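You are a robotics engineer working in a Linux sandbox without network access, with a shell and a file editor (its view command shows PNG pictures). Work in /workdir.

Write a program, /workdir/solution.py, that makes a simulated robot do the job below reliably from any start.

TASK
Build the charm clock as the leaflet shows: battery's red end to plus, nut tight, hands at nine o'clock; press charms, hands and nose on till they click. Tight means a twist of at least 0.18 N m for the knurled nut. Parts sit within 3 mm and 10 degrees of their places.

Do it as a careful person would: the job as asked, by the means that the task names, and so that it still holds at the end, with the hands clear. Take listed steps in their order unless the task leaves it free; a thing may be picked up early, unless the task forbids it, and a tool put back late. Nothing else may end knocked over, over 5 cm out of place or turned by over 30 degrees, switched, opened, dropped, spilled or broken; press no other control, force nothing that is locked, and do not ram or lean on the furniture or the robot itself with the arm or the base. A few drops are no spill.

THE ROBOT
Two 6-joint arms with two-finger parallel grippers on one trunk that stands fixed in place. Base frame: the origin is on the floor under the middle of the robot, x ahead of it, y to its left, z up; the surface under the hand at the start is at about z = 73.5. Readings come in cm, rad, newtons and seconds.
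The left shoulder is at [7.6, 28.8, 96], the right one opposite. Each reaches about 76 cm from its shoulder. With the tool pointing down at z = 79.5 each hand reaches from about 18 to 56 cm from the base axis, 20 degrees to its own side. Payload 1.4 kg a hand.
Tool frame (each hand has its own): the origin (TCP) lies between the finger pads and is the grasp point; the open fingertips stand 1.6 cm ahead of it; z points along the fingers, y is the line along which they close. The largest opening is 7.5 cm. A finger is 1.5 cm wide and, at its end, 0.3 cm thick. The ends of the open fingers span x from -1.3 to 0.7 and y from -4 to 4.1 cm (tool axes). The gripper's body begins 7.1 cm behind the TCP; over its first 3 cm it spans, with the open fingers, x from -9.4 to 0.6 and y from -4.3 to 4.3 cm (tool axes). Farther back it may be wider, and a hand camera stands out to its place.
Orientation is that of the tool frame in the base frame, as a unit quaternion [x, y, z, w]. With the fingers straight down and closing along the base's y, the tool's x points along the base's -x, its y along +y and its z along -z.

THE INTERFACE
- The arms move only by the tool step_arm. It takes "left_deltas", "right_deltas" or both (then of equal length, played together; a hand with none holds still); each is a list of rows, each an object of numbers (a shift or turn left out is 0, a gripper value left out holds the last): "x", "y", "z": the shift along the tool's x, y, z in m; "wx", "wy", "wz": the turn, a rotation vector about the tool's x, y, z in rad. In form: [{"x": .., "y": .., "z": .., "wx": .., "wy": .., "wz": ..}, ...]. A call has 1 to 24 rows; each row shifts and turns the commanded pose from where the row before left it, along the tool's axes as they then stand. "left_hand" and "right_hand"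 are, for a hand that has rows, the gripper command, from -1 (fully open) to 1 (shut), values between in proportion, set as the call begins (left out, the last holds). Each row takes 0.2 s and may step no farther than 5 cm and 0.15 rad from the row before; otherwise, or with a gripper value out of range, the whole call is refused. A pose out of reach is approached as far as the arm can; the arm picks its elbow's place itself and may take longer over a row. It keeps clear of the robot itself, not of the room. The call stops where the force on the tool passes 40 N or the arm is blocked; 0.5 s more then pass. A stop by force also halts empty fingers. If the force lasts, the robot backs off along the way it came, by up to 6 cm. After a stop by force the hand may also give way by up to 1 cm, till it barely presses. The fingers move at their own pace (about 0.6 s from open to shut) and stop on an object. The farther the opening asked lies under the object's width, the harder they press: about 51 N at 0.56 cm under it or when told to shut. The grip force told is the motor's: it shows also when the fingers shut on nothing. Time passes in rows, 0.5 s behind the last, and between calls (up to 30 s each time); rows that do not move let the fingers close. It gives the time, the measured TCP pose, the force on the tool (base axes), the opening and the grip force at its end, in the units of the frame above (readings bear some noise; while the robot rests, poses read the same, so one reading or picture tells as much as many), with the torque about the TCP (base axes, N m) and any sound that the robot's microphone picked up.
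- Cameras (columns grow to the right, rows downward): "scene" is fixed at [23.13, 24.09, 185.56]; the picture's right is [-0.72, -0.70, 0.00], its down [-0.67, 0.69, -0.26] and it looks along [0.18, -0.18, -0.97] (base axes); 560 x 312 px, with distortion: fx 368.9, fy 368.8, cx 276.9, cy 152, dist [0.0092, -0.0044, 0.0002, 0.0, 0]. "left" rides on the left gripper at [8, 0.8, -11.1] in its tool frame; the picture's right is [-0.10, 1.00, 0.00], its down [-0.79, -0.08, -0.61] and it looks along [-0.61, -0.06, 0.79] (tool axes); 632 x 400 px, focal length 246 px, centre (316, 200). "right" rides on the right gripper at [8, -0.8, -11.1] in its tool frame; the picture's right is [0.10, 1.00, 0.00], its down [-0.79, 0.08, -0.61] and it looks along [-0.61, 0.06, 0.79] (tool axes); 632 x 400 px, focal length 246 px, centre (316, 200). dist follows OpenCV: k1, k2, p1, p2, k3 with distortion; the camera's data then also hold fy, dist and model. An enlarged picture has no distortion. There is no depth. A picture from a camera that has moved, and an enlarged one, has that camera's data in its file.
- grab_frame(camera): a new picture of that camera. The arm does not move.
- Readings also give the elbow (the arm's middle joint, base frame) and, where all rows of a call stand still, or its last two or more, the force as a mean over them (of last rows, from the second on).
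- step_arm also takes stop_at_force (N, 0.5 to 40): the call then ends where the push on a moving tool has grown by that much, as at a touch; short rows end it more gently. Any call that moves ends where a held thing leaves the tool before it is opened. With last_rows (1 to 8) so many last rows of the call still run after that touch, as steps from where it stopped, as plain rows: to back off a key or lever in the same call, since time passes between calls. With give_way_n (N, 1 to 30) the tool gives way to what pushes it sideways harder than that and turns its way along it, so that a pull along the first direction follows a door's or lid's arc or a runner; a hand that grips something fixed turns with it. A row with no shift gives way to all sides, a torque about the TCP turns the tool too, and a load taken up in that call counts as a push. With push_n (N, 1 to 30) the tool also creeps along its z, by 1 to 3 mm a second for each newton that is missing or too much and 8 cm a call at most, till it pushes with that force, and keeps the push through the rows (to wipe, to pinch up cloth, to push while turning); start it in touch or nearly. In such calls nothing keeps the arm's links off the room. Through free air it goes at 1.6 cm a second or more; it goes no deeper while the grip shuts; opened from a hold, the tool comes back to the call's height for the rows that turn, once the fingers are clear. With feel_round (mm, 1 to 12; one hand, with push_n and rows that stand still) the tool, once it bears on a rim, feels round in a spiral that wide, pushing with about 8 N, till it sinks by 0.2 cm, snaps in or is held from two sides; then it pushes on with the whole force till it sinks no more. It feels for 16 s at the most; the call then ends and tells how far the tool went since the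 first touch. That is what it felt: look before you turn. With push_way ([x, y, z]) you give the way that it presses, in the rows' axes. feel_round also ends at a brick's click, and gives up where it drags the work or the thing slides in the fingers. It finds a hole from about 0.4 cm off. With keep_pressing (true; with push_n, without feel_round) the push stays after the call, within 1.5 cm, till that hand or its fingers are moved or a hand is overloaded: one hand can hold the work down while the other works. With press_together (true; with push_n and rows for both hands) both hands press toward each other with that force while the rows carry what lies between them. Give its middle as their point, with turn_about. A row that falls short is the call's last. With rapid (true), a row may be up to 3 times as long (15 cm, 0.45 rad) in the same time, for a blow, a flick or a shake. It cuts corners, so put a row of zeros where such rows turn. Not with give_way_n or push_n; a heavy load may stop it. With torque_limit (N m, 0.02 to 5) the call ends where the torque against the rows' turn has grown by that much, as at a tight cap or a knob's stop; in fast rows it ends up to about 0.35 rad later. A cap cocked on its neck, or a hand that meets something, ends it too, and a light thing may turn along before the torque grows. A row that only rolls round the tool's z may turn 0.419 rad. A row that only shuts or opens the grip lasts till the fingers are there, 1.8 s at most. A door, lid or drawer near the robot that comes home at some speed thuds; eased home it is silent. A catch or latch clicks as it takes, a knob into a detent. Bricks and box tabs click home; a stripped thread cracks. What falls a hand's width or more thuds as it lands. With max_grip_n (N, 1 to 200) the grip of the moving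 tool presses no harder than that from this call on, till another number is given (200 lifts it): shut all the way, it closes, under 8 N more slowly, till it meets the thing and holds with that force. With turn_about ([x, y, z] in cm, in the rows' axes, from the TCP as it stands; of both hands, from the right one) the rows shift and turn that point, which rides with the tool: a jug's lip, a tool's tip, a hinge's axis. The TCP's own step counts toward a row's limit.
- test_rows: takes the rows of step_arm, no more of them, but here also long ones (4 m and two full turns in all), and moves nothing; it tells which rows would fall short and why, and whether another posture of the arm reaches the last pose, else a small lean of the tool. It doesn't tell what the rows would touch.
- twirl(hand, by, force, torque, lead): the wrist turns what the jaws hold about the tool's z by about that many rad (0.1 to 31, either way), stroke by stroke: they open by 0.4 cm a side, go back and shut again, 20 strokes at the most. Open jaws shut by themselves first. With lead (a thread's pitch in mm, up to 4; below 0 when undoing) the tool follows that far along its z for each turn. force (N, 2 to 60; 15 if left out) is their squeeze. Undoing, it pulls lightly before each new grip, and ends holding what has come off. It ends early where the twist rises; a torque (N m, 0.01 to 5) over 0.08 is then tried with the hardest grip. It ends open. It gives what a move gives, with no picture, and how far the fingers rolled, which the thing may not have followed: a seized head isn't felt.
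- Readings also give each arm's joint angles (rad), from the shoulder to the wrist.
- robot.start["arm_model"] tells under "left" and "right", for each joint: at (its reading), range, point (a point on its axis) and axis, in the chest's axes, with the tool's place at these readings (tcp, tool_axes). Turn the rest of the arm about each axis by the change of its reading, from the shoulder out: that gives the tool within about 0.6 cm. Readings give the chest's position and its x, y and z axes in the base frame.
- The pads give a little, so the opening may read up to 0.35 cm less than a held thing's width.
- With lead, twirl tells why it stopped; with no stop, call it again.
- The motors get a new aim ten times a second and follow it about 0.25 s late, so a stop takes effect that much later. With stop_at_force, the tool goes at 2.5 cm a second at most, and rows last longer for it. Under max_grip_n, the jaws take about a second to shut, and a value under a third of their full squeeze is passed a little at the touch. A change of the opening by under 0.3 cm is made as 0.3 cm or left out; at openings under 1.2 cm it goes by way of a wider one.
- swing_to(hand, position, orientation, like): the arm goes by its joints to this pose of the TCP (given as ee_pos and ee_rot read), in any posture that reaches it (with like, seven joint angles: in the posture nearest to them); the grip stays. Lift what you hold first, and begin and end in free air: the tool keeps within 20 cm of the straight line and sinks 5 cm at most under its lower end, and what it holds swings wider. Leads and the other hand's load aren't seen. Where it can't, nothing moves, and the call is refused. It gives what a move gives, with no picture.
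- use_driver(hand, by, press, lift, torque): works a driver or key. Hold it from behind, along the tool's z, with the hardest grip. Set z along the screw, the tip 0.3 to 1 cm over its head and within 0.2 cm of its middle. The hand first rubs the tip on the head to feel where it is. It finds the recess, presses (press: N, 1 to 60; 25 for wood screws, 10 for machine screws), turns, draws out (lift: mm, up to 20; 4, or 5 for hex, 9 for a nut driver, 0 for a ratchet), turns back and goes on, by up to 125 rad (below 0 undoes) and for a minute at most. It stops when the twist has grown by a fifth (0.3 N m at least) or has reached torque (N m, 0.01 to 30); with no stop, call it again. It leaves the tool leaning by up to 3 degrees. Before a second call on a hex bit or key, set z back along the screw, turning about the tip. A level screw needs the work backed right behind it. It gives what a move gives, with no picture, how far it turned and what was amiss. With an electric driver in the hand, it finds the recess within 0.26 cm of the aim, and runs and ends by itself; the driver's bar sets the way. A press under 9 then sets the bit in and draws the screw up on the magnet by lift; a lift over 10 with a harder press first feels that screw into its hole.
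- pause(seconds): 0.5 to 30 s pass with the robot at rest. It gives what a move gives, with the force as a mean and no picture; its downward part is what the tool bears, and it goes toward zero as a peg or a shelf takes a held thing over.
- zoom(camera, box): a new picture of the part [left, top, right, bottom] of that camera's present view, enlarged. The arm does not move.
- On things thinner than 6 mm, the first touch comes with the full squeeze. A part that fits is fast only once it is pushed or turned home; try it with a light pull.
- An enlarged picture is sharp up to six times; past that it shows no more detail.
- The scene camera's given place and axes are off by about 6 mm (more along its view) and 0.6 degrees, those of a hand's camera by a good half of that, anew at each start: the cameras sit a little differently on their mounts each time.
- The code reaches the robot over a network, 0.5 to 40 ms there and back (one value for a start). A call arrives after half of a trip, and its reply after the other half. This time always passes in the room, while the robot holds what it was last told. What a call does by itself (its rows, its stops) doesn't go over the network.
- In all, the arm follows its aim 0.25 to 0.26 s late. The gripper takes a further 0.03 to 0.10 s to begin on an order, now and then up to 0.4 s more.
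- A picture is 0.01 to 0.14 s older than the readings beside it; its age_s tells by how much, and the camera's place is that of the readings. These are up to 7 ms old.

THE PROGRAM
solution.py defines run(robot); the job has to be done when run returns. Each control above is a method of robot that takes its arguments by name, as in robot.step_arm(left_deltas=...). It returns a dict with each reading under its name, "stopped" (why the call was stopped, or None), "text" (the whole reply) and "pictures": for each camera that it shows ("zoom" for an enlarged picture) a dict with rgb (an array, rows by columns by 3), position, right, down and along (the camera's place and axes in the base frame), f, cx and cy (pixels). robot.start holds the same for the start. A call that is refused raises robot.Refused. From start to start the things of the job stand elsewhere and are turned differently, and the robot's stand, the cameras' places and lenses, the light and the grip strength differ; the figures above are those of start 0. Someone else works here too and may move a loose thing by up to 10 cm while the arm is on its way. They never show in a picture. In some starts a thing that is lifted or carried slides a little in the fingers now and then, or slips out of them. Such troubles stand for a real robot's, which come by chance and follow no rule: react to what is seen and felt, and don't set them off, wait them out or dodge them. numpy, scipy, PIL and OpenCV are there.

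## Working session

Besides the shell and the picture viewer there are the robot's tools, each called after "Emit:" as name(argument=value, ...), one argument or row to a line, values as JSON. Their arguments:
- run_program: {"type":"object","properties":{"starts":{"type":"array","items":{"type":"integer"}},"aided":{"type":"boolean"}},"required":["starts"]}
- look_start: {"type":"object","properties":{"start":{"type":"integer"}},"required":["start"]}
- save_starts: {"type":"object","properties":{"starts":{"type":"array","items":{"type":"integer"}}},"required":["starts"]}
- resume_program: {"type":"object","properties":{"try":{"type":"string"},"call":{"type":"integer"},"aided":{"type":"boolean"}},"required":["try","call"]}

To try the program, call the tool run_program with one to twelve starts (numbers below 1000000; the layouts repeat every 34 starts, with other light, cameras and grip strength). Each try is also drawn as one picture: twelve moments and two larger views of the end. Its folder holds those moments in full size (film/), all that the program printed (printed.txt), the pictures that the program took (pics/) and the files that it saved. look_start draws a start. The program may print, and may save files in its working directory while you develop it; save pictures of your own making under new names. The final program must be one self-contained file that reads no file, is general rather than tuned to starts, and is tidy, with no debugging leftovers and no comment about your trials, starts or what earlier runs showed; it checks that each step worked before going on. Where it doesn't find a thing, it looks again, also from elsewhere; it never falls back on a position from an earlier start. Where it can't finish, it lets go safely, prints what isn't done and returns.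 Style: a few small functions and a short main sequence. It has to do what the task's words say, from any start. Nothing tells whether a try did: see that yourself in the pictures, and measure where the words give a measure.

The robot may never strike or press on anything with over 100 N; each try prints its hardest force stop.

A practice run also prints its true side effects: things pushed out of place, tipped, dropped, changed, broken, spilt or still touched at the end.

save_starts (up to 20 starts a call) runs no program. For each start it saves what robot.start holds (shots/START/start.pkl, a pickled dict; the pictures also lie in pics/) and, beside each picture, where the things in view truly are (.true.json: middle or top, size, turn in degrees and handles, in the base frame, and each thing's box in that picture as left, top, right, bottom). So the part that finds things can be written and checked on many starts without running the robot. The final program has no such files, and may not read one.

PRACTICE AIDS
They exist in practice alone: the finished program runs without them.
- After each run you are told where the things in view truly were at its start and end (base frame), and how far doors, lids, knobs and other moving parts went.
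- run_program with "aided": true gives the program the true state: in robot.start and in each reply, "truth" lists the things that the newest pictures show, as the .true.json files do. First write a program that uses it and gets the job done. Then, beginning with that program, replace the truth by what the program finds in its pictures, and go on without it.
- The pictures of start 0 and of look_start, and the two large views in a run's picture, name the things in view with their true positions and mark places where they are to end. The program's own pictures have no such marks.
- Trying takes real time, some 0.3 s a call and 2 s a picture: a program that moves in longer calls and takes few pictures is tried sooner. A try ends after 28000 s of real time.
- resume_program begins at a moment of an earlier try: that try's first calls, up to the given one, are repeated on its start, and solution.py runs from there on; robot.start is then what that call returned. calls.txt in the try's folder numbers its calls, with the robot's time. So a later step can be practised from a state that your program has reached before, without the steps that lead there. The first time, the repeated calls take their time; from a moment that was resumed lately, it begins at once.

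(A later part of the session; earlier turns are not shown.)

```bash
cd /workdir; ls; ls src dev runs; wc -l src/*; cat runs/018_start2/text.txt | head -120
```

```text
__pycache__
dev
pics
runs
shots
solution.py
src
start0
dev:
basesets.pkl
cal.pkl
core0.py
dbg.py
dialsets.pkl
e1.py
e2.py
e3.py
e4.py
e5.py
kin0.py
kin1.py
lib.py
m0.py
mk.sh
mont.py
obs.pkl
obs.py
parts.pkl
pfit.py
pfit2.py
rect.py
show.py
t.py
t2.py
t3.py
t4.py
t5.py
t6.py
x1.py
x2.py
x3.py
x4.py
x5.py

runs:
002_start1
003_start0
004_start0
005_start0
006_start0
007_start0
008_start1
009_start2
010_start0
010_start1
010_start2
010_start3
011_start11
011_start14
011_start17
011_start2
011_start5
011_start8
012_start17
012_start2
013_start2
014_start2
015_start2
016_start2
017_start2
018_start2

src:
a_geometry.py
b_models.py
c_vision.py
d_arm.py
e_calibrate.py
f_bench.py
g_plan.py
h_handle.py
   78 src/a_geometry.py
  206 src/b_models.py
  242 src/c_vision.py
  182 src/d_arm.py
   85 src/e_calibrate.py
  115 src/f_bench.py
   74 src/g_plan.py
   71 src/h_handle.py
 1053 total
[189] range [  75. -142.] 32
[195] nut dial 0.81 [ 0.02  0.15 -0.02  0.   -0.07  0.13] [[78.8, 79.7, 79.0], [73.5, 74.3, -109.0]]
[199] gripped [-0.03  0.24  0.54] yaw 75.11 F [0.3, -1.4, -0.7] T [-0.01, 0.0, 0.03] w 2.41 17.7 413.6
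[202] turned [-0.08  0.19  0.51] yaw -141.52 F [-1.6, 1.0, -3.0] T [-0.1, -0.12, 0.04] w 2.41 16.6 432.6
[210] gripped [0.08 0.17 0.62] yaw 75.01 F [1.4, -1.3, 0.2] T [0.05, 0.06, 0.01] w 2.41 17.7 452.9
[213] turned [0.08 0.17 0.54] yaw -141.02 F [-0.7, -0.6, -1.4] T [-0.08, 0.03, 0.07] w 2.41 17.7 469.9
[220] gripped [0.03 0.1  0.81] yaw 75.26 F [0.6, -0.8, 1.5] T [0.08, 0.05, 0.03] w 2.41 18.0 489.4
[223] turned [0.1  0.2  0.77] yaw -141.16 F [1.9, -1.5, -0.4] T [0.03, -0.07, 0.04] w 2.41 17.4 507.2
[229] nut dial 0.83 [ 0.22  0.06 -0.02 -0.02 -0.14 -0.29] [[78.6, 79.5, 146.0], [73.5, 74.3, -109.0]]
[232] gripped [-0.03  0.05  0.66] yaw 75.3 F [-2.0, -0.4, 1.7] T [-0.02, -0.01, -0.06] w 2.45 15.7 526.7
[235] turned [0.27 0.35 0.66] yaw -140.57 F [-0.1, 0.3, -2.5] T [-0.06, -0.11, 0.05] w 2.45 16.2 544.9
[245] gripped [-0.02 -0.21  0.8 ] yaw 74.69 F [-1.8, 1.6, 1.1] T [-0.04, -0.03, 0.02] w 2.41 16.3 567.0
[248] turned [0.55 0.54 0.83] yaw -140.95 F [0.3, -0.3, -1.0] T [-0.08, -0.1, 0.03] w 2.41 16.2 581.5
[258] gripped [ 0.03 -0.05  0.64] yaw 75.12 F [0.6, -1.0, -0.2] T [-0.05, -0.01, 0.0] w 2.45 16.4 603.6
[261] turned [0.46 0.53 0.53] yaw -140.4 F [1.8, -1.1, 1.7] T [0.01, 0.04, 0.01] w 2.45 16.1 619.0
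[267] nut dial 0.83 [ 0.19  0.11 -0.02 -0.06 -0.2  -0.35] [[78.5, 79.4, -140.0], [73.5, 74.3, -109.0]]
[274] gripped [0.03 0.13 0.53] yaw 75.27 F [0.3, 0.2, -0.1] T [0.01, 0.03, -0.02] w 2.45 16.9 642.2
[277] turned [0.27 0.44 0.49] yaw -140.81 F [-1.3, 1.3, -1.8] T [0.01, -0.05, 0.05] w 2.45 16.5 658.0
[287] gripped [-0.05  0.01  0.61] yaw 75.01 F [-1.4, 1.6, 0.2] T [-0.03, -0.06, -0.02] w 2.41 16.5 680.2
[290] turned [0.32 0.47 0.55] yaw -140.8 F [0.5, 0.3, -1.6] T [-0.08, -0.11, 0.05] w 2.45 16.9 694.8
[300] gripped [-0.03  0.01  0.54] yaw 75.01 F [0.1, -0.9, -0.5] T [-0.03, -0.08, 0.03] w 2.45 16.0 717.0
[303] turned [0.35 0.42 0.53] yaw -140.67 F [1.1, 0.3, -2.6] T [0.0, -0.04, 0.07] w 2.45 15.6 732.1
[309] nut dial 0.83 [ 0.2   0.05 -0.02 -0.14 -0.2  -0.55] [[78.3, 79.2, -68.0], [73.5, 74.3, -109.0]]
[314] gripped [0.05 0.01 0.55] yaw 75.35 F [-1.8, 1.0, 0.2] T [-0.07, -0.04, -0.01] w 2.45 16.0 753.5
[317] turned [0.33 0.29 0.52] yaw -140.48 F [2.0, -0.5, -1.4] T [0.14, -0.04, 0.1] w 2.45 16.6 772.4
[327] gripped [ 0.06 -0.28  0.88] yaw 74.94 F [1.3, -1.1, -1.2] T [-0.02, 0.0, 0.05] w 2.41 16.5 794.6
[328]    >> stopped in row 15 (left hand): the held thing left the tool; the commanded pose is now the measured one
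[328] turned [-1.35 -0.47  0.89] yaw 28.25 F [1.4, -0.3, 1.9] T [-0.05, 0.13, -0.03] w 0.31 19.0 798.6
[330] seated dial 0.82 [-0.28  0.54 -0.07 -0.07 -0.19 -0.13] [[78.3, 79.2, 72.0], [73.5, 74.3, -109.0]]
[330] SNAP nut seated
```

```bash
cd /workdir; cat src/a_geometry.py src/b_models.py
```

```text
"""Builds the charm clock in the leaflet's order: battery, dial, nut, bears, hearts, stars, hands, nose.

Parts are found by matching solid models to the pictures. Each arm calibrates itself on the clock's base,
and every fit is steered by the hand camera. Lengths are in cm, poses are 4 x 4 matrices in the base frame.
"""
from collections import namedtuple
from dataclasses import dataclass

import cv2
import numpy as np
from numpy.linalg import inv, norm
from scipy import ndimage
from scipy.optimize import least_squares
from scipy.spatial.transform import Rotation

TABLE = 73.5


class Trouble(Exception):
    """A step did not work out."""


# ---------------------------------------------------------------- geometry

def turn(axis, angle):
    """Pose(s) that turn about the x, y or z axis (0, 1, 2)."""
    angle = np.asarray(angle, float)
    pose = np.tile(np.eye(4), angle.shape + (1, 1))
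    i, j = (axis + 1) % 3, (axis + 2) % 3
    pose[..., i, i] = pose[..., j, j] = np.cos(angle)
    pose[..., j, i], pose[..., i, j] = np.sin(angle), -np.sin(angle)
    return pose


def shift(x=0.0, y=0.0, z=0.0):
    pose = np.eye(4)
    pose[:3, 3] = x, y, z
    return pose


def flat(x, y, z, yaw):
    return shift(x, y, z) @ turn(2, yaw)


def twist(six):
    """The pose for a shift and a rotation vector."""
    pose = shift(*six[:3])
    pose[:3, :3] = Rotation.from_rotvec(six[3:]).as_matrix()
    return pose


def untwist(pose):
    return np.concatenate([pose[..., :3, 3], Rotation.from_matrix(pose[..., :3, :3]).as_rotvec()], -1)


def carry(pose, points):
    """Points moved by one pose, or by each of many."""
    if pose.ndim == 2:
        return np.asarray(points) @ pose[:3, :3].T + pose[:3, 3]
    return np.asarray(points) @ pose[..., :3, :3].swapaxes(-1, -2) + pose[..., None, :3, 3]


def yaw_of(pose):
    return np.arctan2(pose[1, 0] - pose[0, 1], pose[0, 0] + pose[1, 1])


def lean_of(pose):
    return np.arccos(np.clip(pose[2, 2], -1, 1))


def wrap(angle, period=2 * np.pi):
    return (angle + period / 2) % period - period / 2


def apart(a, b):
    return norm(a[:2, 3] - b[:2, 3])


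# ---------------------------------------------------------------- solid models
# A model is a list of layers, painted in order. A layer is a union of convex point clouds of one colour.

Layer = namedtuple('Layer', 'colour pieces traced', defaults=[True])

MAT, WOOD, TAN, BLACK = (150, 175, 150), (206, 174, 119), (248, 220, 155), (59, 58, 54)
GOLD, WHITE, ROSE, IRIS = (192, 157, 66), (258, 260, 234), (278, 196, 198), (100, 160, 212)
RED, GREEN, BLUE, YELLOW, PINK = (215, 45, 65), (80, 152, 85), (56, 128, 207), (275, 218, 35), (229, 165, 192)
BASE_TOP, DIAL_SEAT, DIAL_FACE, MUZZLE_TOP, RIM_HEIGHT = 1.14, 3.06, 0.6, 1.69, 0.28
SHAFT = ((0.394, 5.56), (0.304, 6.35), (0.217, 7.35), (0.141, 8.19))
BATTERY_Y, RING = -5.58, 8.3
# Sections through a finger: tool z, least and greatest x, thickness.
FINGER = np.array([[1.6, -0.39, 0.49, 0.24], [1.48, -0.75, 0.615, 0.275], [-1.15, -2.67, 0.615, 0.75], [-5.2, -5.45, 0.615, 2.44]])


def oval(a, b=None, x=0.0, y=0.0, power=1.0, count=32):
    angle = np.arange(count) * 2 * np.pi / count
    unit = np.c_[np.cos(angle), np.sin(angle)]
    return np.sign(unit) * abs(unit) ** power * [a, b or a] + [x, y]


def prism(outline, *heights):
    return np.vstack([np.c_[outline, np.full(len(outline), z)] for z in heights])


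def block(x0, x1, y0, y1, *heights):
    return prism([[x0, y0], [x1, y0], [x1, y1], [x0, y1]], *heights)


def lathe(*profile, x=0.0, y=0.0, count=32):
    return np.vstack([prism(oval(r, r, x, y, count=count), z) for r, z in profile])


def bevelled(outline, low, high, bevel):
    outline = np.asarray(outline, float)
    along = np.roll(outline, -1, 0) - np.roll(outline, 1, 0)
    outward = along[:, ::-1] * [1, -1] / norm(along, axis=1, keepdims=True) * bevel
    steps = ((0.3, low + 0.3 * bevel), (0, low + bevel), (0, high - bevel), (0.3, high - 0.3 * bevel), (1, high))
    return np.vstack([prism(outline - inset * outward, z) for inset, z in steps])


def pair(piece):
    return [piece, piece * [-1, 1, 1]]


def moved(model, pose):
    return [layer._replace(pieces=[carry(pose, piece) for piece in layer.pieces]) for layer in model]


def points_of(model):
    return np.vstack([piece for layer in model for piece in layer.pieces])


def shaft_model(low):
    lows = [low] + [top for _, top in SHAFT]
    colours = ((163, 140, 66), (150, 148, 128), (163, 140, 66), (137, 135, 110))
    return [Layer(colour, [lathe((r, max(z, low)), (r, top))])
            for colour, z, (r, top) in zip(colours, lows, SHAFT) if top > low]


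def base_model():
    top, y = BASE_TOP, BATTERY_Y
    corners = np.vstack([oval(0.3, 0.3, i, j, count=12) for i in (-2.49, 2.49) for j in (-2.49, 2.49)])
    black = [bevelled(cv2.convexHull(corners.astype(np.float32))[:, 0], top, DIAL_SEAT, 0.29)]
    black += pair(lathe((0.78, top), (0.78, DIAL_SEAT), x=3.6, y=3.0))
    black += pair(lathe((0.48, top), (0.48, 3.78), (0.29, 3.97), x=3.6, y=3.0))
    black += pair(block(2.63, 2.91, y - 1.06, y + 1.06, top, 2.0))
    for side in (-1, 1):
        black += pair(block(1.32, 2.91, y + side * 0.78, y + side * 1.06, top, 2.0))
    posts = [lathe((0.6, top), (0.6, DIAL_SEAT), x=i, y=j) for i in (-5.9, 5.9) for j in (-5.9, 5.9)]
    minus, plus = pair(block(-4.21, -3.36, y - 0.09, y + 0.09, top))
    return [Layer(WOOD, [lathe((9.37, 0), (9.37, top), count=96)]),
            Layer((191, 80, 62), [plus, block(3.69, 3.88, y - 0.42, y + 0.42, top)]), Layer(BLACK, [minus]),
            Layer(WOOD, posts, False), Layer(BLACK, black)] + shaft_model(DIAL_SEAT)


def dial_model():
    face, disc = DIAL_FACE, oval(10.56, count=120)
    brow = pair(prism([[0, 0], [10.2, 2.8], [9.9, 5.6], [5.7, 9.7], [4.0, 9.8]], 0, face))
    ears = pair(prism(oval(2.6, 2.6, 8.05, 8.05), 0, face))
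    return [Layer(TAN, [prism(np.vstack([disc[55:], disc[:6]]), 0, face), prism(disc[23:38], 0, face)]),
            Layer(TAN, brow + ears + [prism(np.vstack([disc[23:38] * 0.99, [[-8, 0], [8, 0]]]), face)], False),
            Layer(ROSE, pair(prism(oval(1.3, 1.3, 8.49, 8.49), face)) + pair(prism(oval(1.11, 0.81, 4.4, -1.6), face))),
            Layer(WHITE, pair(prism(oval(1.41, 1.11, 3.6, 3.0), face))),
            Layer(IRIS, pair(prism(oval(0.85, 0.85, 3.6, 3.0), face))),
            Layer(BLACK, pair(prism(oval(0.56, 0.56, 3.6, 3.0), face)), False),
            Layer(WHITE, [lathe((2.28, face), (2.28, MUZZLE_TOP), count=64)]),
            Layer(BLACK, [lathe((0.43, MUZZLE_TOP))])]


def bear_model(colour):
    body = [bevelled(oval(1.585, 1.145, 0, -0.085, 0.75, 48), 0, 1.1, 0.15)]
    body += pair(bevelled(oval(0.46, 0.5, 1.15, 0.89, count=24), 0, 1.1, 0.15))
    spots = pair(prism(oval(0.21, 0.21, 1.2, 1.04), 1.1)) + pair(prism(oval(0.27, 0.23, 1.06, -0.45), 1.1))
    return [Layer(colour, body), Layer((245, 215, 220), spots),
            Layer(WHITE, pair(prism(oval(0.385, 0.27, 0.685, 0.19), 1.1))),
            Layer(IRIS, pair(prism(oval(0.17, 0.25, 0.685, 0.19), 1.1)), False)]


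def heart_model():
    lobe = oval(0.645, 0.665, 0.75, 0.45, count=28)[np.arange(-1, 13)]
    half = np.vstack([[[0, -1.28], [0.1, -1.26], [0.83, -0.57], [1.2, -0.17]], lobe, [[-0.4, -0.1], [-0.3, -0.9]]])
    return [Layer(PINK, pair(bevelled(half, 0, 1.1, 0.18)))]


def star_model():
    flank = np.array([[0.5, 0], [0.48, 0.68], [0.3, 1.0], [0.085, 1.43], [0.03, 1.51]])
    ray = bevelled(np.vstack([flank, flank[::-1] * [-1, 1]]), 0, 1.1, 0.1)
    return [Layer(GOLD, [carry(turn(2, k * 2 * np.pi / 5), ray) for k in range(5)])]


def hand_model(colour, length, half_width, hole):
    blade = [[-half_width, 0.3], [half_width, 0.3], [half_width, length - 0.7], [0, length], [-half_width, length - 0.7]]
    return [Layer(colour, [prism(blade, 0, 0.2), lathe((0.74, 0), (0.74, 0.8))]),
            Layer(tuple(np.multiply(colour, 0.4)), [lathe((hole, 0.8))], False)]


def battery_model():
    cell = [Layer(GREEN, [lathe((0.69, -2.45), (0.69, 1.33))]), Layer((175, 60, 52), [lathe((0.69, 1.33), (0.69, 2.45))])]
    return moved(cell, shift(z=0.7) @ turn(1, np.pi / 2))


def finger_model(opening):
    """The fingers and the gripper's body in the tool frame."""
    def slab(*levels):
        return np.vstack([block(x0, x1, opening / 2, opening / 2 + thick, z) for z, x0, x1, thick in levels])
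    tip, root = slab(*FINGER[:3]), slab(*FINGER[2:])
    return [Layer(BLACK, [tip, tip * [1, -1, 1], root, root * [1, -1, 1]]),
            Layer(BLACK, [block(-9.4, 1.0, -6.5, 6.5, -6.6, -11)], False)]


# A grip: the heading across the jaws and its middle in the part's frame, the width there, the fingertips' height,
# and a cost (from 3 up it only serves to fetch the part).
Grip = namedtuple('Grip', 'heading x y width tip cost')
Kind = namedtuple('Kind', 'model symmetry grips')


def both_ways(*grips):
    return [grip._replace(heading=np.radians(grip.heading + half)) for grip in grips for half in (0, 180)]


def any_way(width, tip, cost, y=0.0):
    return both_ways(*[Grip(heading, 0, y, width, tip, cost) for heading in range(0, 180, 15)])


BEAR_GRIPS = both_ways(Grip(90, 0, 0.1, 3.17, 0.45, 0), Grip(0, 0, -0.1, 2.4, 0.45, 0.5)) + any_way(3.3, 0.3, 4)
HEART_GRIPS = both_ways(Grip(135, 0.1, -0.15, 2.35, 0.45, 0), Grip(45, -0.1, -0.15, 2.35, 0.45, 0),
                        Grip(90, 0, 0.4, 2.8, 0.45, 0.7)) + any_way(2.7, 0.3, 4, 0.1)
STAR_GRIPS = both_ways(*[Grip(a, -0.2 * np.sin(np.radians(a)), 0.2 * np.cos(np.radians(a)), 2.65, 0.45, 0)
                         for a in range(0, 360, 72)])
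HAND_GRIPS = both_ways(*[Grip(90 + a, 0, 0, 1.48, 0.22, abs(a) / 30) for a in (-20, -10, 0, 10, 20)]) + any_way(1.48, 0.33, 5)
BATTERY_GRIPS = both_ways(Grip(0, 0, 0, 1.38, 0.3, 0), Grip(90, 0, 0, 4.9, 0.3, 3),
                          *[Grip(a, 0, 0, 2.0, 0.3, 3 + abs(a) / 20) for a in (-45, -30, -15, 15, 30, 45)])
KINDS = {
    'base': Kind(base_model(), 1, []),
    'battery': Kind(battery_model(), 1, BATTERY_GRIPS),
    'dial': Kind(dial_model(), 1, any_way(4.56, 0.85, 0)),
    'nut': Kind([Layer(GOLD, [lathe((1.255, 0), (1.255, 0.9), count=48)]), Layer((70, 55, 25), [lathe((0.425, 0.9))])],
                24, any_way(2.5, 0.25, 0)),
    'green bear': Kind(bear_model(GREEN), 1, BEAR_GRIPS),
    'blue bear': Kind(bear_model(BLUE), 1, BEAR_GRIPS),
    'yellow bear': Kind(bear_model(YELLOW), 1, BEAR_GRIPS),
    'red bear': Kind(bear_model(RED), 1, BEAR_GRIPS),
    'heart': Kind(heart_model(), 1, HEART_GRIPS),
    'star': Kind(star_model(), 5, STAR_GRIPS),
    'hour hand': Kind(hand_model((54, 53, 50), 4.2, 0.39, 0.31), 1, HAND_GRIPS),
    'minute hand': Kind(hand_model(BLUE, 6.1, 0.26, 0.23), 1, HAND_GRIPS),
    'nose': Kind([Layer((75, 48, 42), [lathe((0.8, 0.1), (0.905, 0.32), (0.905, 0.62), (0.87, 0.8), (0.77, 0.96),
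                                            (0.61, 1.06), (0.43, 1.1))])], 24, any_way(1.8, 0.25, 0)),
}


@dataclass(eq=False)
class Thing:
    """A thing, with the share of its outline and the likeness of its colours where it was seen."""
    name: str
    pose: np.ndarray
    share: float = 0.0
    likeness: float = 0.0

    @property
    def score(self):
        return self.share + self.likeness

    @property
    def model(self):
        return KINDS[self.name].model

    @property
    def layers(self):
        return moved(self.model, self.pose)

    @property
    def middle(self):
        points = points_of(self.model)
        return carry(self.pose, (points.min(0) + points.max(0)) / 2)

    def overlaps(self, other):
        return norm((self.middle - other.middle)[:2]) < 2.2

    def turns(self):
        """The poses in which it looks the same as now."""
        symmetry = KINDS[self.name].symmetry
        return self.pose @ turn(2, np.arange(symmetry) * 2 * np.pi / symmetry)
```

```bash
cd /workdir; cat src/c_vision.py src/d_arm.py
```

```text
# ---------------------------------------------------------------- vision

LYING = (0.3, 0.3, 0.4, 0.01, 0.01, 0.15)


def tone(rgb):
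    """Colour as logarithms, with brightness counting little, so that light and shade matter less."""
    logs = np.log(np.asarray(rgb, np.float32) + 6)
    return logs - 0.7 * logs.mean(-1, keepdims=True)


def shaded(colour, beside):
    """The colour of a side face, which is darker and mirrors what lies beside it."""
    beside = np.asarray(beside, float)
    return np.asarray(colour) * 0.5 * (beside / beside.mean(-1, keepdims=True)) ** 0.8


def glaring(colour):
    return 0.6 * np.asarray(colour) + 0.4 * np.array(WHITE)


class Picture:
    def __init__(self, rgb, focal, centre, camera, fingers=()):
        self.rgb, self.focal, self.centre, self.camera = rgb, focal, np.asarray(centre, float), camera
        self.fingers = list(fingers)
        self.size = np.array(rgb.shape[1::-1])
        self.smooth = cv2.GaussianBlur(rgb.astype(np.float32), (0, 0), 0.7)
        self.tone = tone(self.smooth)

    def project(self, points):
        local = (np.asarray(points) - self.camera[:3, 3]) @ self.camera[:3, :3]
        return self.centre + self.focal * local[..., :2] / np.maximum(local[..., 2:], 0.3)

    def on_plane(self, pixels, z):
        rays = np.insert((pixels - self.centre) / self.focal, 2, 1, axis=-1) @ self.camera[:3, :3].T
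        return self.camera[:3, 3] + rays * (z - self.camera[2, 3]) / np.minimum(rays[..., 2:], -1e-3)

    def scale(self, point):
        """Pixels for a centimetre at this point."""
        return self.focal / max((point - self.camera[:3, 3]) @ self.camera[:3, 2], 0.3)

    def paint(self, layers):
        """A map of the layer on top at each pixel, and the outlines of the traced pieces."""
        labels, outlines = np.full(self.size[::-1], -1, np.int16), []
        for index, layer in enumerate(layers):
            for piece in layer.pieces:
                pixels = self.project(piece)
                if (pixels.max(0) > 0).all() and (pixels.min(0) < self.size).all():
                    hull = cv2.convexHull(pixels.astype(np.float32), returnPoints=False)[:, 0]
                    cv2.fillConvexPoly(labels, np.round((pixels[hull] - 0.5) * 16).astype(np.int32), index, shift=4)
                    if layer.traced:
                        outlines.append((index, piece[hull], pixels[hull]))
        return labels, outlines


def camera_pose(data):
    pose = shift(*data['position'])
    pose[:3, :3] = Rotation.from_matrix(np.c_[data['right'], data['down'], data['along']]).as_matrix()
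    return pose


def outline_samples(picture, layers, own):
    """Points on the visible outlines of the layers in the range own, with normals and the colours on both sides."""
    labels, outlines = picture.paint(layers)
    rows = [np.zeros((0, 6))]
    for index, corners, pixels in outlines:
        if index in own:
            sides = np.roll(pixels, -1, 0) - pixels
            lengths = norm(sides, axis=1) + 1e-9
            ends = np.cumsum(lengths)
            marks = np.arange(2, ends[-1], 4)
            i = np.searchsorted(ends, marks)
            share = ((ends[i] - marks) / lengths[i])[:, None]
            rows.append(np.c_[corners[i] * share + np.roll(corners, -1, 0)[i] * (1 - share),
                              sides[i, ::-1] * [1, -1] / lengths[i, None], np.full(len(i), index)])
    rows = np.vstack(rows)
    pixels = picture.project(rows[:, :3])
    inside = ((pixels > 4) & (pixels < picture.size - 4)).all(1)
    rows, pixels = rows[inside], pixels[inside]
    inner, outer = (labels[tuple((pixels + step * rows[:, 3:5]).astype(int).T[::-1])] for step in (-1.3, 1.6))
    colours = np.array([layer.colour for layer in layers] + [MAT], float)
    seen = (inner == rows[:, 5]) & (outer < inner) & (colours[inner] != colours[outer]).any(1)
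    return rows[seen, :3], rows[seen, 3:5], colours[inner[seen]], colours[outer[seen]]


def find_edges(picture, pixels, normals, inner, outer, reach):
    """Along each normal: where the colour changes from inner to outer, and how well it does."""
    steps = np.arange(-reach - 2, reach + 2.01, 0.5)
    path = pixels[:, None] + steps[:, None] * normals[:, None] - 0.5
    across = normals[:, None, ::-1] * [-1.2, 1.2]

    def sample(image):
        return sum(cv2.remap(image, (path + k * across).astype(np.float32), None, cv2.INTER_LINEAR,
                             borderMode=cv2.BORDER_REPLICATE) for k in (-1, 0, 1)) / 3

    tones, scores = sample(picture.tone), []
    change = tones[:, :-8] - tones[:, 8:]
    for colour in (inner, shaded(inner, outer), glaring(inner)):
        wanted = (tone(colour) - tone(outer))[:, None]
        size = norm(wanted, axis=2) + 1e-6
        along = (change * wanted).sum(2) / size
        aside = np.sqrt(np.maximum((change ** 2).sum(2) - along ** 2, 0))
        scores.append((np.minimum(along, 1.2 * size + 0.2 * along) - 0.7 * aside) / size)
    score = np.max(scores, 0)
    row, best = np.arange(len(pixels)), np.argmax(score * (1 - 0.3 * (steps[4:-4] / reach) ** 2), 1)
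    ramp = sample(picture.smooth)[row[:, None], best[:, None] + np.arange(9)]
    span = (ramp[:, 0] - ramp[:, 8])[:, None]
    share = np.clip(((ramp - ramp[:, 8:]) * span).sum(2) / ((span ** 2).sum(2) + 1e-6), -0.2, 1.2)
    offset = steps[best] + 0.5 * (share.sum(1) - 0.5)
    return pixels + offset[:, None] * normals, np.clip((score[row, best] - 0.15) / 0.3, 0, 1)


def refine(picture, model, prior, spread, reach=0.3, behind=(), before=None, start=None):
    """Fits a model's outlines to the picture. Returns its pose and the share of the outline that was found."""
    behind, before = list(behind), picture.fingers if before is None else list(before)
    own = range(len(behind), len(behind) + len(model))
    stiffness = 1 / np.square(spread)
    six = np.zeros(6) if start is None else untwist(inv(prior) @ start)
    widest = np.clip(reach * picture.scale(prior[:3, 3]), 4, 40)
    for pixel_reach in np.geomspace(widest, 3, int(2 + widest ** 0.5)).round():
        pose = prior @ twist(six)
        points, normals, inner, outer = outline_samples(picture, behind + moved(model, pose) + before, own)
        if len(points) < 12:
            return pose, 0.0
        edges, trust = find_edges(picture, picture.project(points), normals, inner, outer, pixel_reach)
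        points = carry(inv(pose), points)

        def misfit(values):
            return ((picture.project(carry(prior @ twist(values), points)) - edges) * normals).sum(1)

        for tolerance in np.maximum(0.6, pixel_reach / 3 * 0.75 ** np.arange(4)):
            error = misfit(six)
            slope = np.stack([(misfit(six + 1e-4 * unit) - error) / 1e-4 for unit in np.eye(6)], 1)
            weight = trust / (1 + (error / tolerance) ** 2) ** 2 / (3 * tolerance) ** 2
            six = six - np.linalg.solve(slope.T @ (slope * weight[:, None]) + np.diag(stiffness),
                                        slope.T @ (weight * error) + stiffness * six)
    return prior @ twist(six), float(np.mean(trust * (abs(misfit(six)) < 1.5)))


def against_mat(picture):
    """The picture with the mat's light and shade evened out, a mask of the bare mat, and one of the open view."""
    grid = np.dstack(np.meshgrid(*(np.arange(n) + 0.5 for n in picture.size)))
    places = picture.on_plane(grid, TABLE)
    fingers = (picture.paint(picture.fingers)[0] >= 0).astype(np.uint8)
    view = cv2.dilate(fingers, np.ones((5, 5), np.uint8)) == 0
    hue = picture.tone - picture.tone.mean(2, keepdims=True)
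    mat_hue = tone(MAT) - tone(MAT).mean()
    mat = view & (norm(hue - mat_hue, axis=2) < 0.2) & (hue[..., 1] - hue[..., 0] > 0) & (hue[..., 1] > 0.03)
    mat &= (abs(places[..., 0] - 48) < 34) & (abs(places[..., 1]) < 65)
    if mat.sum() < 500:
        return picture.smooth, mat, view
    local = np.median(picture.smooth[mat], axis=0) * np.ones_like(picture.smooth)
    scale = picture.scale(np.median(places[mat], axis=0))
    for blur in (8, 3, 1.5):
        even = picture.smooth / local * MAT
        if blur < 8:
            mat = view & (norm(tone(even) - tone(MAT), axis=2) < 0.15)
        small = cv2.resize(np.dstack([picture.smooth, np.ones(mat.shape)]) * mat[..., None], None, fx=0.125, fy=0.125,
                           interpolation=cv2.INTER_AREA)
        sums = cv2.resize(cv2.GaussianBlur(small, (0, 0), blur * scale / 8), tuple(map(int, picture.size)))
        local = (sums[..., :3] + 0.02 * local) / (sums[..., 3:] + 0.02)
    even = (picture.smooth / local * MAT).astype(np.float32)
    return even, view & (norm(tone(even) - tone(MAT), axis=2) < 0.17), view


def match(picture, even, view, name, place, slack, yaws=None):
    """Slides and turns a coloured drawing of the part over the picture. Returns the likeliest poses, with scores."""
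    model, symmetry = KINDS[name].model, KINDS[name].symmetry
    points = points_of(model)
    middle = (points.min(0) + points.max(0)) / 2
    radius = norm(points - middle, axis=1).max()
    place = np.r_[place[:2], place[2] + middle[2]]
    pixels = picture.project(place + prism(oval(radius), -middle[2], middle[2]))
    zoom = min(1.0, (34 + 3 * radius) / np.ptp(pixels, axis=0).max())
    pad = int(slack * picture.scale(place) * zoom) + 1
    corner, size = pixels.min(0) - 4 / zoom, np.ceil(np.ptp(pixels, axis=0) * zoom).astype(int) + 9
    warp = np.c_[np.eye(2) * zoom, pad - (corner - 0.5) * zoom - 0.5]
    patch, valid = (cv2.warpAffine(cv2.GaussianBlur(image, (0, 0), 0.3 / zoom), warp, tuple(map(int, size + 2 * pad)))
                    for image in (even, view.astype(np.float32)))
    tones = tone(patch)
    from_mat = norm(tones - tone(MAT), axis=2)
    gains = []
    for layer in model:
        off = unlike(tones, layer.colour)
        gains.append(((from_mat - off) / (from_mat + off + 0.05) * (valid > 0.9)).astype(np.float32))
    clutter = (np.clip(from_mat / 0.2 - 0.6, 0, 1) * (valid > 0.9)).astype(np.float32)
    canvas = Picture(np.zeros((*size[::-1], 3)), picture.focal * zoom, (picture.centre - corner) * zoom, picture.camera)
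    found = []
    for yaw in np.radians(np.arange(0, 360 / symmetry, 15 if symmetry > 5 else 10)) if yaws is None else yaws:
        pose = flat(*place, yaw) @ shift(*-middle)
        labels = canvas.paint(moved(model, pose))[0]
        body = (labels >= 0).astype(np.float32)
        fringe = cv2.dilate(body, np.ones((7, 7), np.uint8)) - cv2.dilate(body, np.ones((3, 3), np.uint8))
        total = sum(cv2.matchTemplate(gain, (labels == index).astype(np.float32), cv2.TM_CCORR) for index, gain in enumerate(gains))
        _, score, _, at = cv2.minMaxLoc((total - 0.5 * cv2.matchTemplate(clutter, fringe, cv2.TM_CCORR)) / (body.sum() + 1))
        moved_to = picture.on_plane(picture.project(place) + (np.array(at) - pad) / zoom, place[2])
        found.append(Thing(name, shift(*(moved_to - place)) @ pose, likeness=score))
    scores = np.array([thing.score for thing in found])
    peaks = (scores >= ndimage.maximum_filter1d(scores, 5, mode='wrap')) & (scores > scores.max() - 0.1)
    return [found[index] for index in np.argsort(-scores) if peaks[index]][:4]


def unlike(tones, colour):
    """How far tones are from a colour in light, in shade or in glare."""
    looks = [colour, shaded(colour, MAT), np.multiply(colour, 0.6), glaring(colour), WHITE]
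    return (norm(tones[..., None, :] - tone(looks), axis=-1) + [0, 0.03, 0.03, 0.05, 0.12]).min(-1)


def blobs(picture, even, mat, view):
    """Patches that stand out from the mat: the place on the table, the area in cm2 and the tones of each."""
    solid = cv2.morphologyEx((view & ~mat).astype(np.uint8), cv2.MORPH_OPEN, np.ones((2, 2), np.uint8))
    count, labels, stats, centres = cv2.connectedComponentsWithStats(solid)
    for index in range(1, count):
        place = picture.on_plane(centres[index] + 0.5, TABLE + 0.5) - [0, 0, 0.5]
        if stats[index, 4] > 25 and 12 < place[0] < 82 and abs(place[1]) < 68:
            yield place, stats[index, 4] / picture.scale(place) ** 2, tone(even[labels == index])


def identify(picture, even, view, name, place, slack, spread, reach, yaws=None):
    """The best fit of a kind of thing near a place."""
    best = Thing(name, shift(*place))
    for guess in match(picture, even, view, name, place, slack, yaws):
        if guess.likeness > 0.08:
            fit = Thing(name, *refine(picture, guess.model, guess.pose, spread, reach), guess.likeness)
            best = max(best, fit, key=lambda thing: thing.score)
    return best


def spot(picture, names):
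    """The small parts that lie on the mat in this picture."""
    even, mat, view = against_mat(picture)
    found = []
    for place, area, tones in blobs(picture, even, mat, view):
        if 1.0 < area < 30:
            fits = [identify(picture, even, view, name, place, 0.8 if area < 12 else 2.5, LYING, 0.2)
                    for name in names if np.mean(unlike(tones, KINDS[name].model[0].colour) < 0.3) > 0.25]
            for thing in sorted(fits, key=lambda fit: -fit.score):
                if thing.share > 0.6 and thing.score > 0.9 and not any(map(thing.overlaps, found)):
                    found.append(thing)
    return found


# ---------------------------------------------------------------- the arms

SHOULDERS = {'left': shift(6, 30, 96), 'right': shift(6, -30, 96)}
UPPER_ARM, FOREARM, FOREARM_BEND, WRIST = 26.4, np.hypot(24.5, 6), np.arctan2(6, 24.5), 7.4
FLANGE = turn(1, np.pi) @ shift(4.4, 0, 16.63)
LOWEST = np.array([-2.0, -1.5, FOREARM_BEND + 0.15, -1.5, -1.45, -2.0])
HIGHEST = np.array([2.0, 2.0, 2.9, 1.5, 1.45, 2.0])
FRICTION_LAG, LOADED_LAG = np.array([7, 4, 6, 6, 6.5, 6]) / 1000, np.array([0, 9, 0, 0, 0, 0]) / 1000
BACKLASH = np.array([2.7, 0, 0, 0, 1, 0.5]) / 1000
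WIDE_OPEN, FINGERTIP, CRUISE = 7.5, 1.6, TABLE + 11


def forward(shoulder, joints):
    """The tool's pose(s) for six joint angles."""
    q = np.moveaxis(joints, -1, 0)
    return (shoulder @ turn(2, q[0]) @ shift(2) @ turn(1, q[1]) @ shift(z=UPPER_ARM) @ turn(1, q[2])
            @ shift(-6, 0, 24.5) @ turn(1, q[3]) @ shift(z=WRIST) @ turn(1, -np.pi) @ turn(0, q[4]) @ turn(2, q[5]) @ FLANGE)


def inverse(shoulder, pose, least_bend=0.0):
    """The joint angles for the tool's pose(s). Where that is too far, the arm stretches toward it."""
    wrist = inv(shoulder) @ pose @ inv(FLANGE)
    swing = np.arctan2(wrist[..., 1, 3], wrist[..., 0, 3])
    m = turn(2, -swing) @ wrist
    dip = np.pi + np.arctan2(m[..., 0, 2], m[..., 2, 2])
    out, up = m[..., 0, 3] - 2 - WRIST * np.sin(dip), m[..., 2, 3] - WRIST * np.cos(dip)
    cosine = (out ** 2 + up ** 2 - UPPER_ARM ** 2 - FOREARM ** 2) / (2 * UPPER_ARM * FOREARM)
    bend = np.arccos(np.clip(cosine, -1, np.cos(least_bend)))
    lift = np.arctan2(out, up) - np.arctan2(FOREARM * np.sin(bend), UPPER_ARM + FOREARM * np.cos(bend))
    return np.stack([swing, lift, bend + FOREARM_BEND, dip - lift - bend - FOREARM_BEND,
                     np.arcsin(np.clip(-m[..., 1, 2], -1, 1)), np.arctan2(m[..., 1, 0], m[..., 1, 1])], -1)


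def pointing(heading, pitch):
    """The tool's turn: fingers down, leaning forward by pitch, the camera looking along heading."""
    return turn(2, heading) @ turn(1, np.pi - np.asarray(pitch))


def hand_points(opening):
    """Points on the fingers, the gripper's body and its camera, in the tool frame."""
    points = [block(7.2, 10.2, -2.2, 2.2, -13.5, -10.2), block(8.7, 8.7, -0.8, 0.8, -10.2), block(-9.4, 1, -5, 5, -7.1)]
    for z in (1.6, 1.4, 1.0, 0.5, 0, -1, -2, -3, -4, -5.2):
        back, front, thick = (np.interp(-z, -FINGER[:, 0], column) for column in FINGER.T[1:])
        points += [[(x, side * (opening / 2 + y), z) for x in np.linspace(back, front, 5) for y in (0, thick) for side in (-1, 1)]]
    return np.vstack(points)


def as_rows(poses):
    steps = [untwist(inv(a) @ b) * [0.01, 0.01, 0.01, 1, 1, 1] for a, b in zip(poses, poses[1:])]
    return [dict(zip(('x', 'y', 'z', 'wx', 'wy', 'wz'), map(float, step))) for step in steps]


class Arm:
    """One arm with its camera. Its joints and poses are the true ones: the readings, corrected by the calibration."""

    def __init__(self, robot, side):
        self.robot, self.side, self.shoulder = robot, side, SHOULDERS[side]
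        self.offsets, self.sag, self.lag, self.reading = np.zeros(6), np.zeros(2), np.zeros(6), None
        self.note(robot.start)
        data = robot.start['pictures'][side]
        self.given_lens = self.lens = inv(self.pose) @ camera_pose(data)
        self.focal, self.centre, self.size = data['f'], (data['cx'], data['cy']), np.array(data['rgb'].shape[1::-1])

    def note(self, reply):
        pose = shift(*reply[self.side + '_ee_pos'])
        pose[:3, :3] = Rotation.from_quat(reply[self.side + '_ee_rot']).as_matrix()
        motors = inverse(SHOULDERS[self.side], pose)
        self.reading = motors if self.reading is None else np.clip(self.reading, motors - BACKLASH, motors + BACKLASH)
        self.opening, self.reply = reply[self.side + '_width'], reply

    def errors(self, joints):
        """What the true joint angles have more than the readings."""
        errors = np.zeros_like(joints) + self.offsets
        errors[..., 1] += self.sag[0] * (np.sin(joints[..., 1]) - 0.5)
        errors[..., 3] += self.sag[1] * np.sin(joints[..., 1:4].sum(-1))
        return errors

    @property
    def joints(self):
        return self.reading + self.errors(self.reading)

    @property
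    def pose(self):
        return forward(self.shoulder, self.joints)

    def margin(self, poses):
        """How far (rad) the joints stay from their limits at the pose(s); below 0 it is out of reach."""
        joints = inverse(self.shoulder, poses)
        reading = joints - self.errors(joints)
        return np.minimum(np.minimum(reading, joints) - LOWEST, HIGHEST - reading).min(-1)

    def send(self, rows, opening=None, **options):
        if opening is not None:
            options[self.side + '_hand'] = float(np.clip(1 - 2 * opening / WIDE_OPEN, -1, 1))
        self.note(self.robot.step_arm(**{self.side + '_deltas': rows}, **options))
        if self.reply['stopped'] or 'now the measured' in self.reply['text']:
            self.lag = np.zeros(6)
        log('step', self, rows=rows, options=options)  # DBG
        return self.reply['stopped']

    def follow(self, path, stride=4.0, rest=1, least=1, **options):
        """Goes through a list of joint angles. The last aim leads by as much as friction will hold each joint back."""
        path = np.vstack([self.reading, np.clip(path - self.errors(np.array(path)), LOWEST, HIGHEST)])
        last = path[-1] - path[-2]
        way, far = np.sign(last), abs(last) > 0.015
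        friction = FRICTION_LAG + LOADED_LAG * abs(np.sin(path[-1, 1]))
        slack = friction - self.lag * way
        aims = path + self.lag
        aims[-1] += way * np.where(far, slack, np.maximum(slack, 0.001) * np.clip(abs(last) / 0.002, 0, 1) ** 2)
        rows = []
        for a, b in zip(aims, aims[1:]):
            poses = forward(self.shoulder, np.linspace(a, b, 9))
            length = sum(max(norm(six[:3]) / stride, norm(six[3:]) / 0.12) for six in map(untwist, inv(poses[:-1]) @ poses[1:]))
            rows += as_rows(forward(self.shoulder, np.linspace(a, b, max(int(length) + 1, least) + 1)))
        rows += [{'x': 0}] * rest
        for first in range(0, len(rows), 24):
            if self.send(rows[first:first + 24], **options):
                return self.reply['stopped']
        self.lag = np.where(far, friction * way, np.clip(aims[-1] - self.reading, -2.5 * friction, 2.5 * friction))
        return None

    def line(self, pose):
        """Joint angles along the straight way from here to a pose."""
        start = self.pose
        way = untwist(inv(start) @ pose)
        count = int(max(norm(way[:3]) / 2, norm(way[3:]) / 0.1)) + 1
        return [inverse(self.shoulder, start @ twist(way * (k + 1) / count), 0.2) for k in range(count)]

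    def move(self, pose, within=None, **options):
        """Goes straight to a pose, and corrects until the fingertips are within that distance of it."""
        for _ in range(6):
            if self.follow(self.line(pose), **options):
                raise Trouble(f'the {self.side} arm met something: {self.reply["stopped"]}')
            if within is None or norm((self.pose - pose) @ [0, 0, FINGERTIP, 1]) < within:
                return

    def raised(self, joints, height):
        """The posture nearest to this one in which no part of the hand is below that height."""
        for _ in range(4):
            pose = forward(self.shoulder, joints)
            missing = height - carry(pose, hand_points(WIDE_OPEN))[:, 2].min()
            if missing > 0.05:
                joints = inverse(self.shoulder, shift(z=missing) @ pose, 0.35)
                joints = np.clip(joints - self.offsets, LOWEST, HIGHEST) + self.offsets
        return joints

    def travel(self, pose, **options):
        """Goes up, across above everything on the table, and down to a pose."""
        heights = np.linspace(TABLE, CRUISE, 4)[1:]
        start, goal = self.joints, inverse(self.shoulder, pose, 0.3)
        up, down = ([self.raised(joints, height) for height in heights] for joints in (start, goal))
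        across = [self.raised(joints, CRUISE) for joints in np.linspace(up[-1], down[-1], 6)[1:-1]]
        path = [start] + up + across + down[::-1] + [goal]
        path = [b for a, b in zip(path, path[1:]) if norm(a - b) > 1e-3]
        if path and self.follow(path, **options):
            raise Trouble(f'the {self.side} arm met something: {self.reply["stopped"]}')

    def park(self):
        outward = np.sign(self.shoulder[1, 3])
        pose = shift(20, 52 * outward, 98) @ pointing(outward, 0)
        if apart(self.pose, pose) > 3:
            self.travel(pose)

    def grip(self, opening, **options):
        self.send([{'x': 0}] * 3, opening, **options)

    def look(self, points=None, box=None):
        """A picture, enlarged to take in these points or that box."""
        camera = self.pose @ self.lens
        if points is not None:
            pixels = Picture(np.zeros((8, 8, 3)), self.focal, self.centre, camera).project(points)
            box = np.clip([pixels.min(0), pixels.max(0)], 0, self.size).ravel()
        if box is None:
            data = self.robot.grab_frame(camera=self.side)['pictures'][self.side]
        else:
            half = self.size / 2 * np.clip(np.max(np.subtract(box[2:], box[:2]) / self.size), 1 / 5, 0.99)
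            middle = np.clip(np.add(box[2:], box[:2]) / 2, half, self.size - half)
            data = self.robot.zoom(camera=self.side, box=[*map(float, middle - half), *map(float, middle + half)])['pictures']['zoom']
        log('pic', self, data=data)  # DBG
        return Picture(data['rgb'], data['f'], (data['cx'], data['cy']), camera, moved(finger_model(self.opening), self.pose))
```

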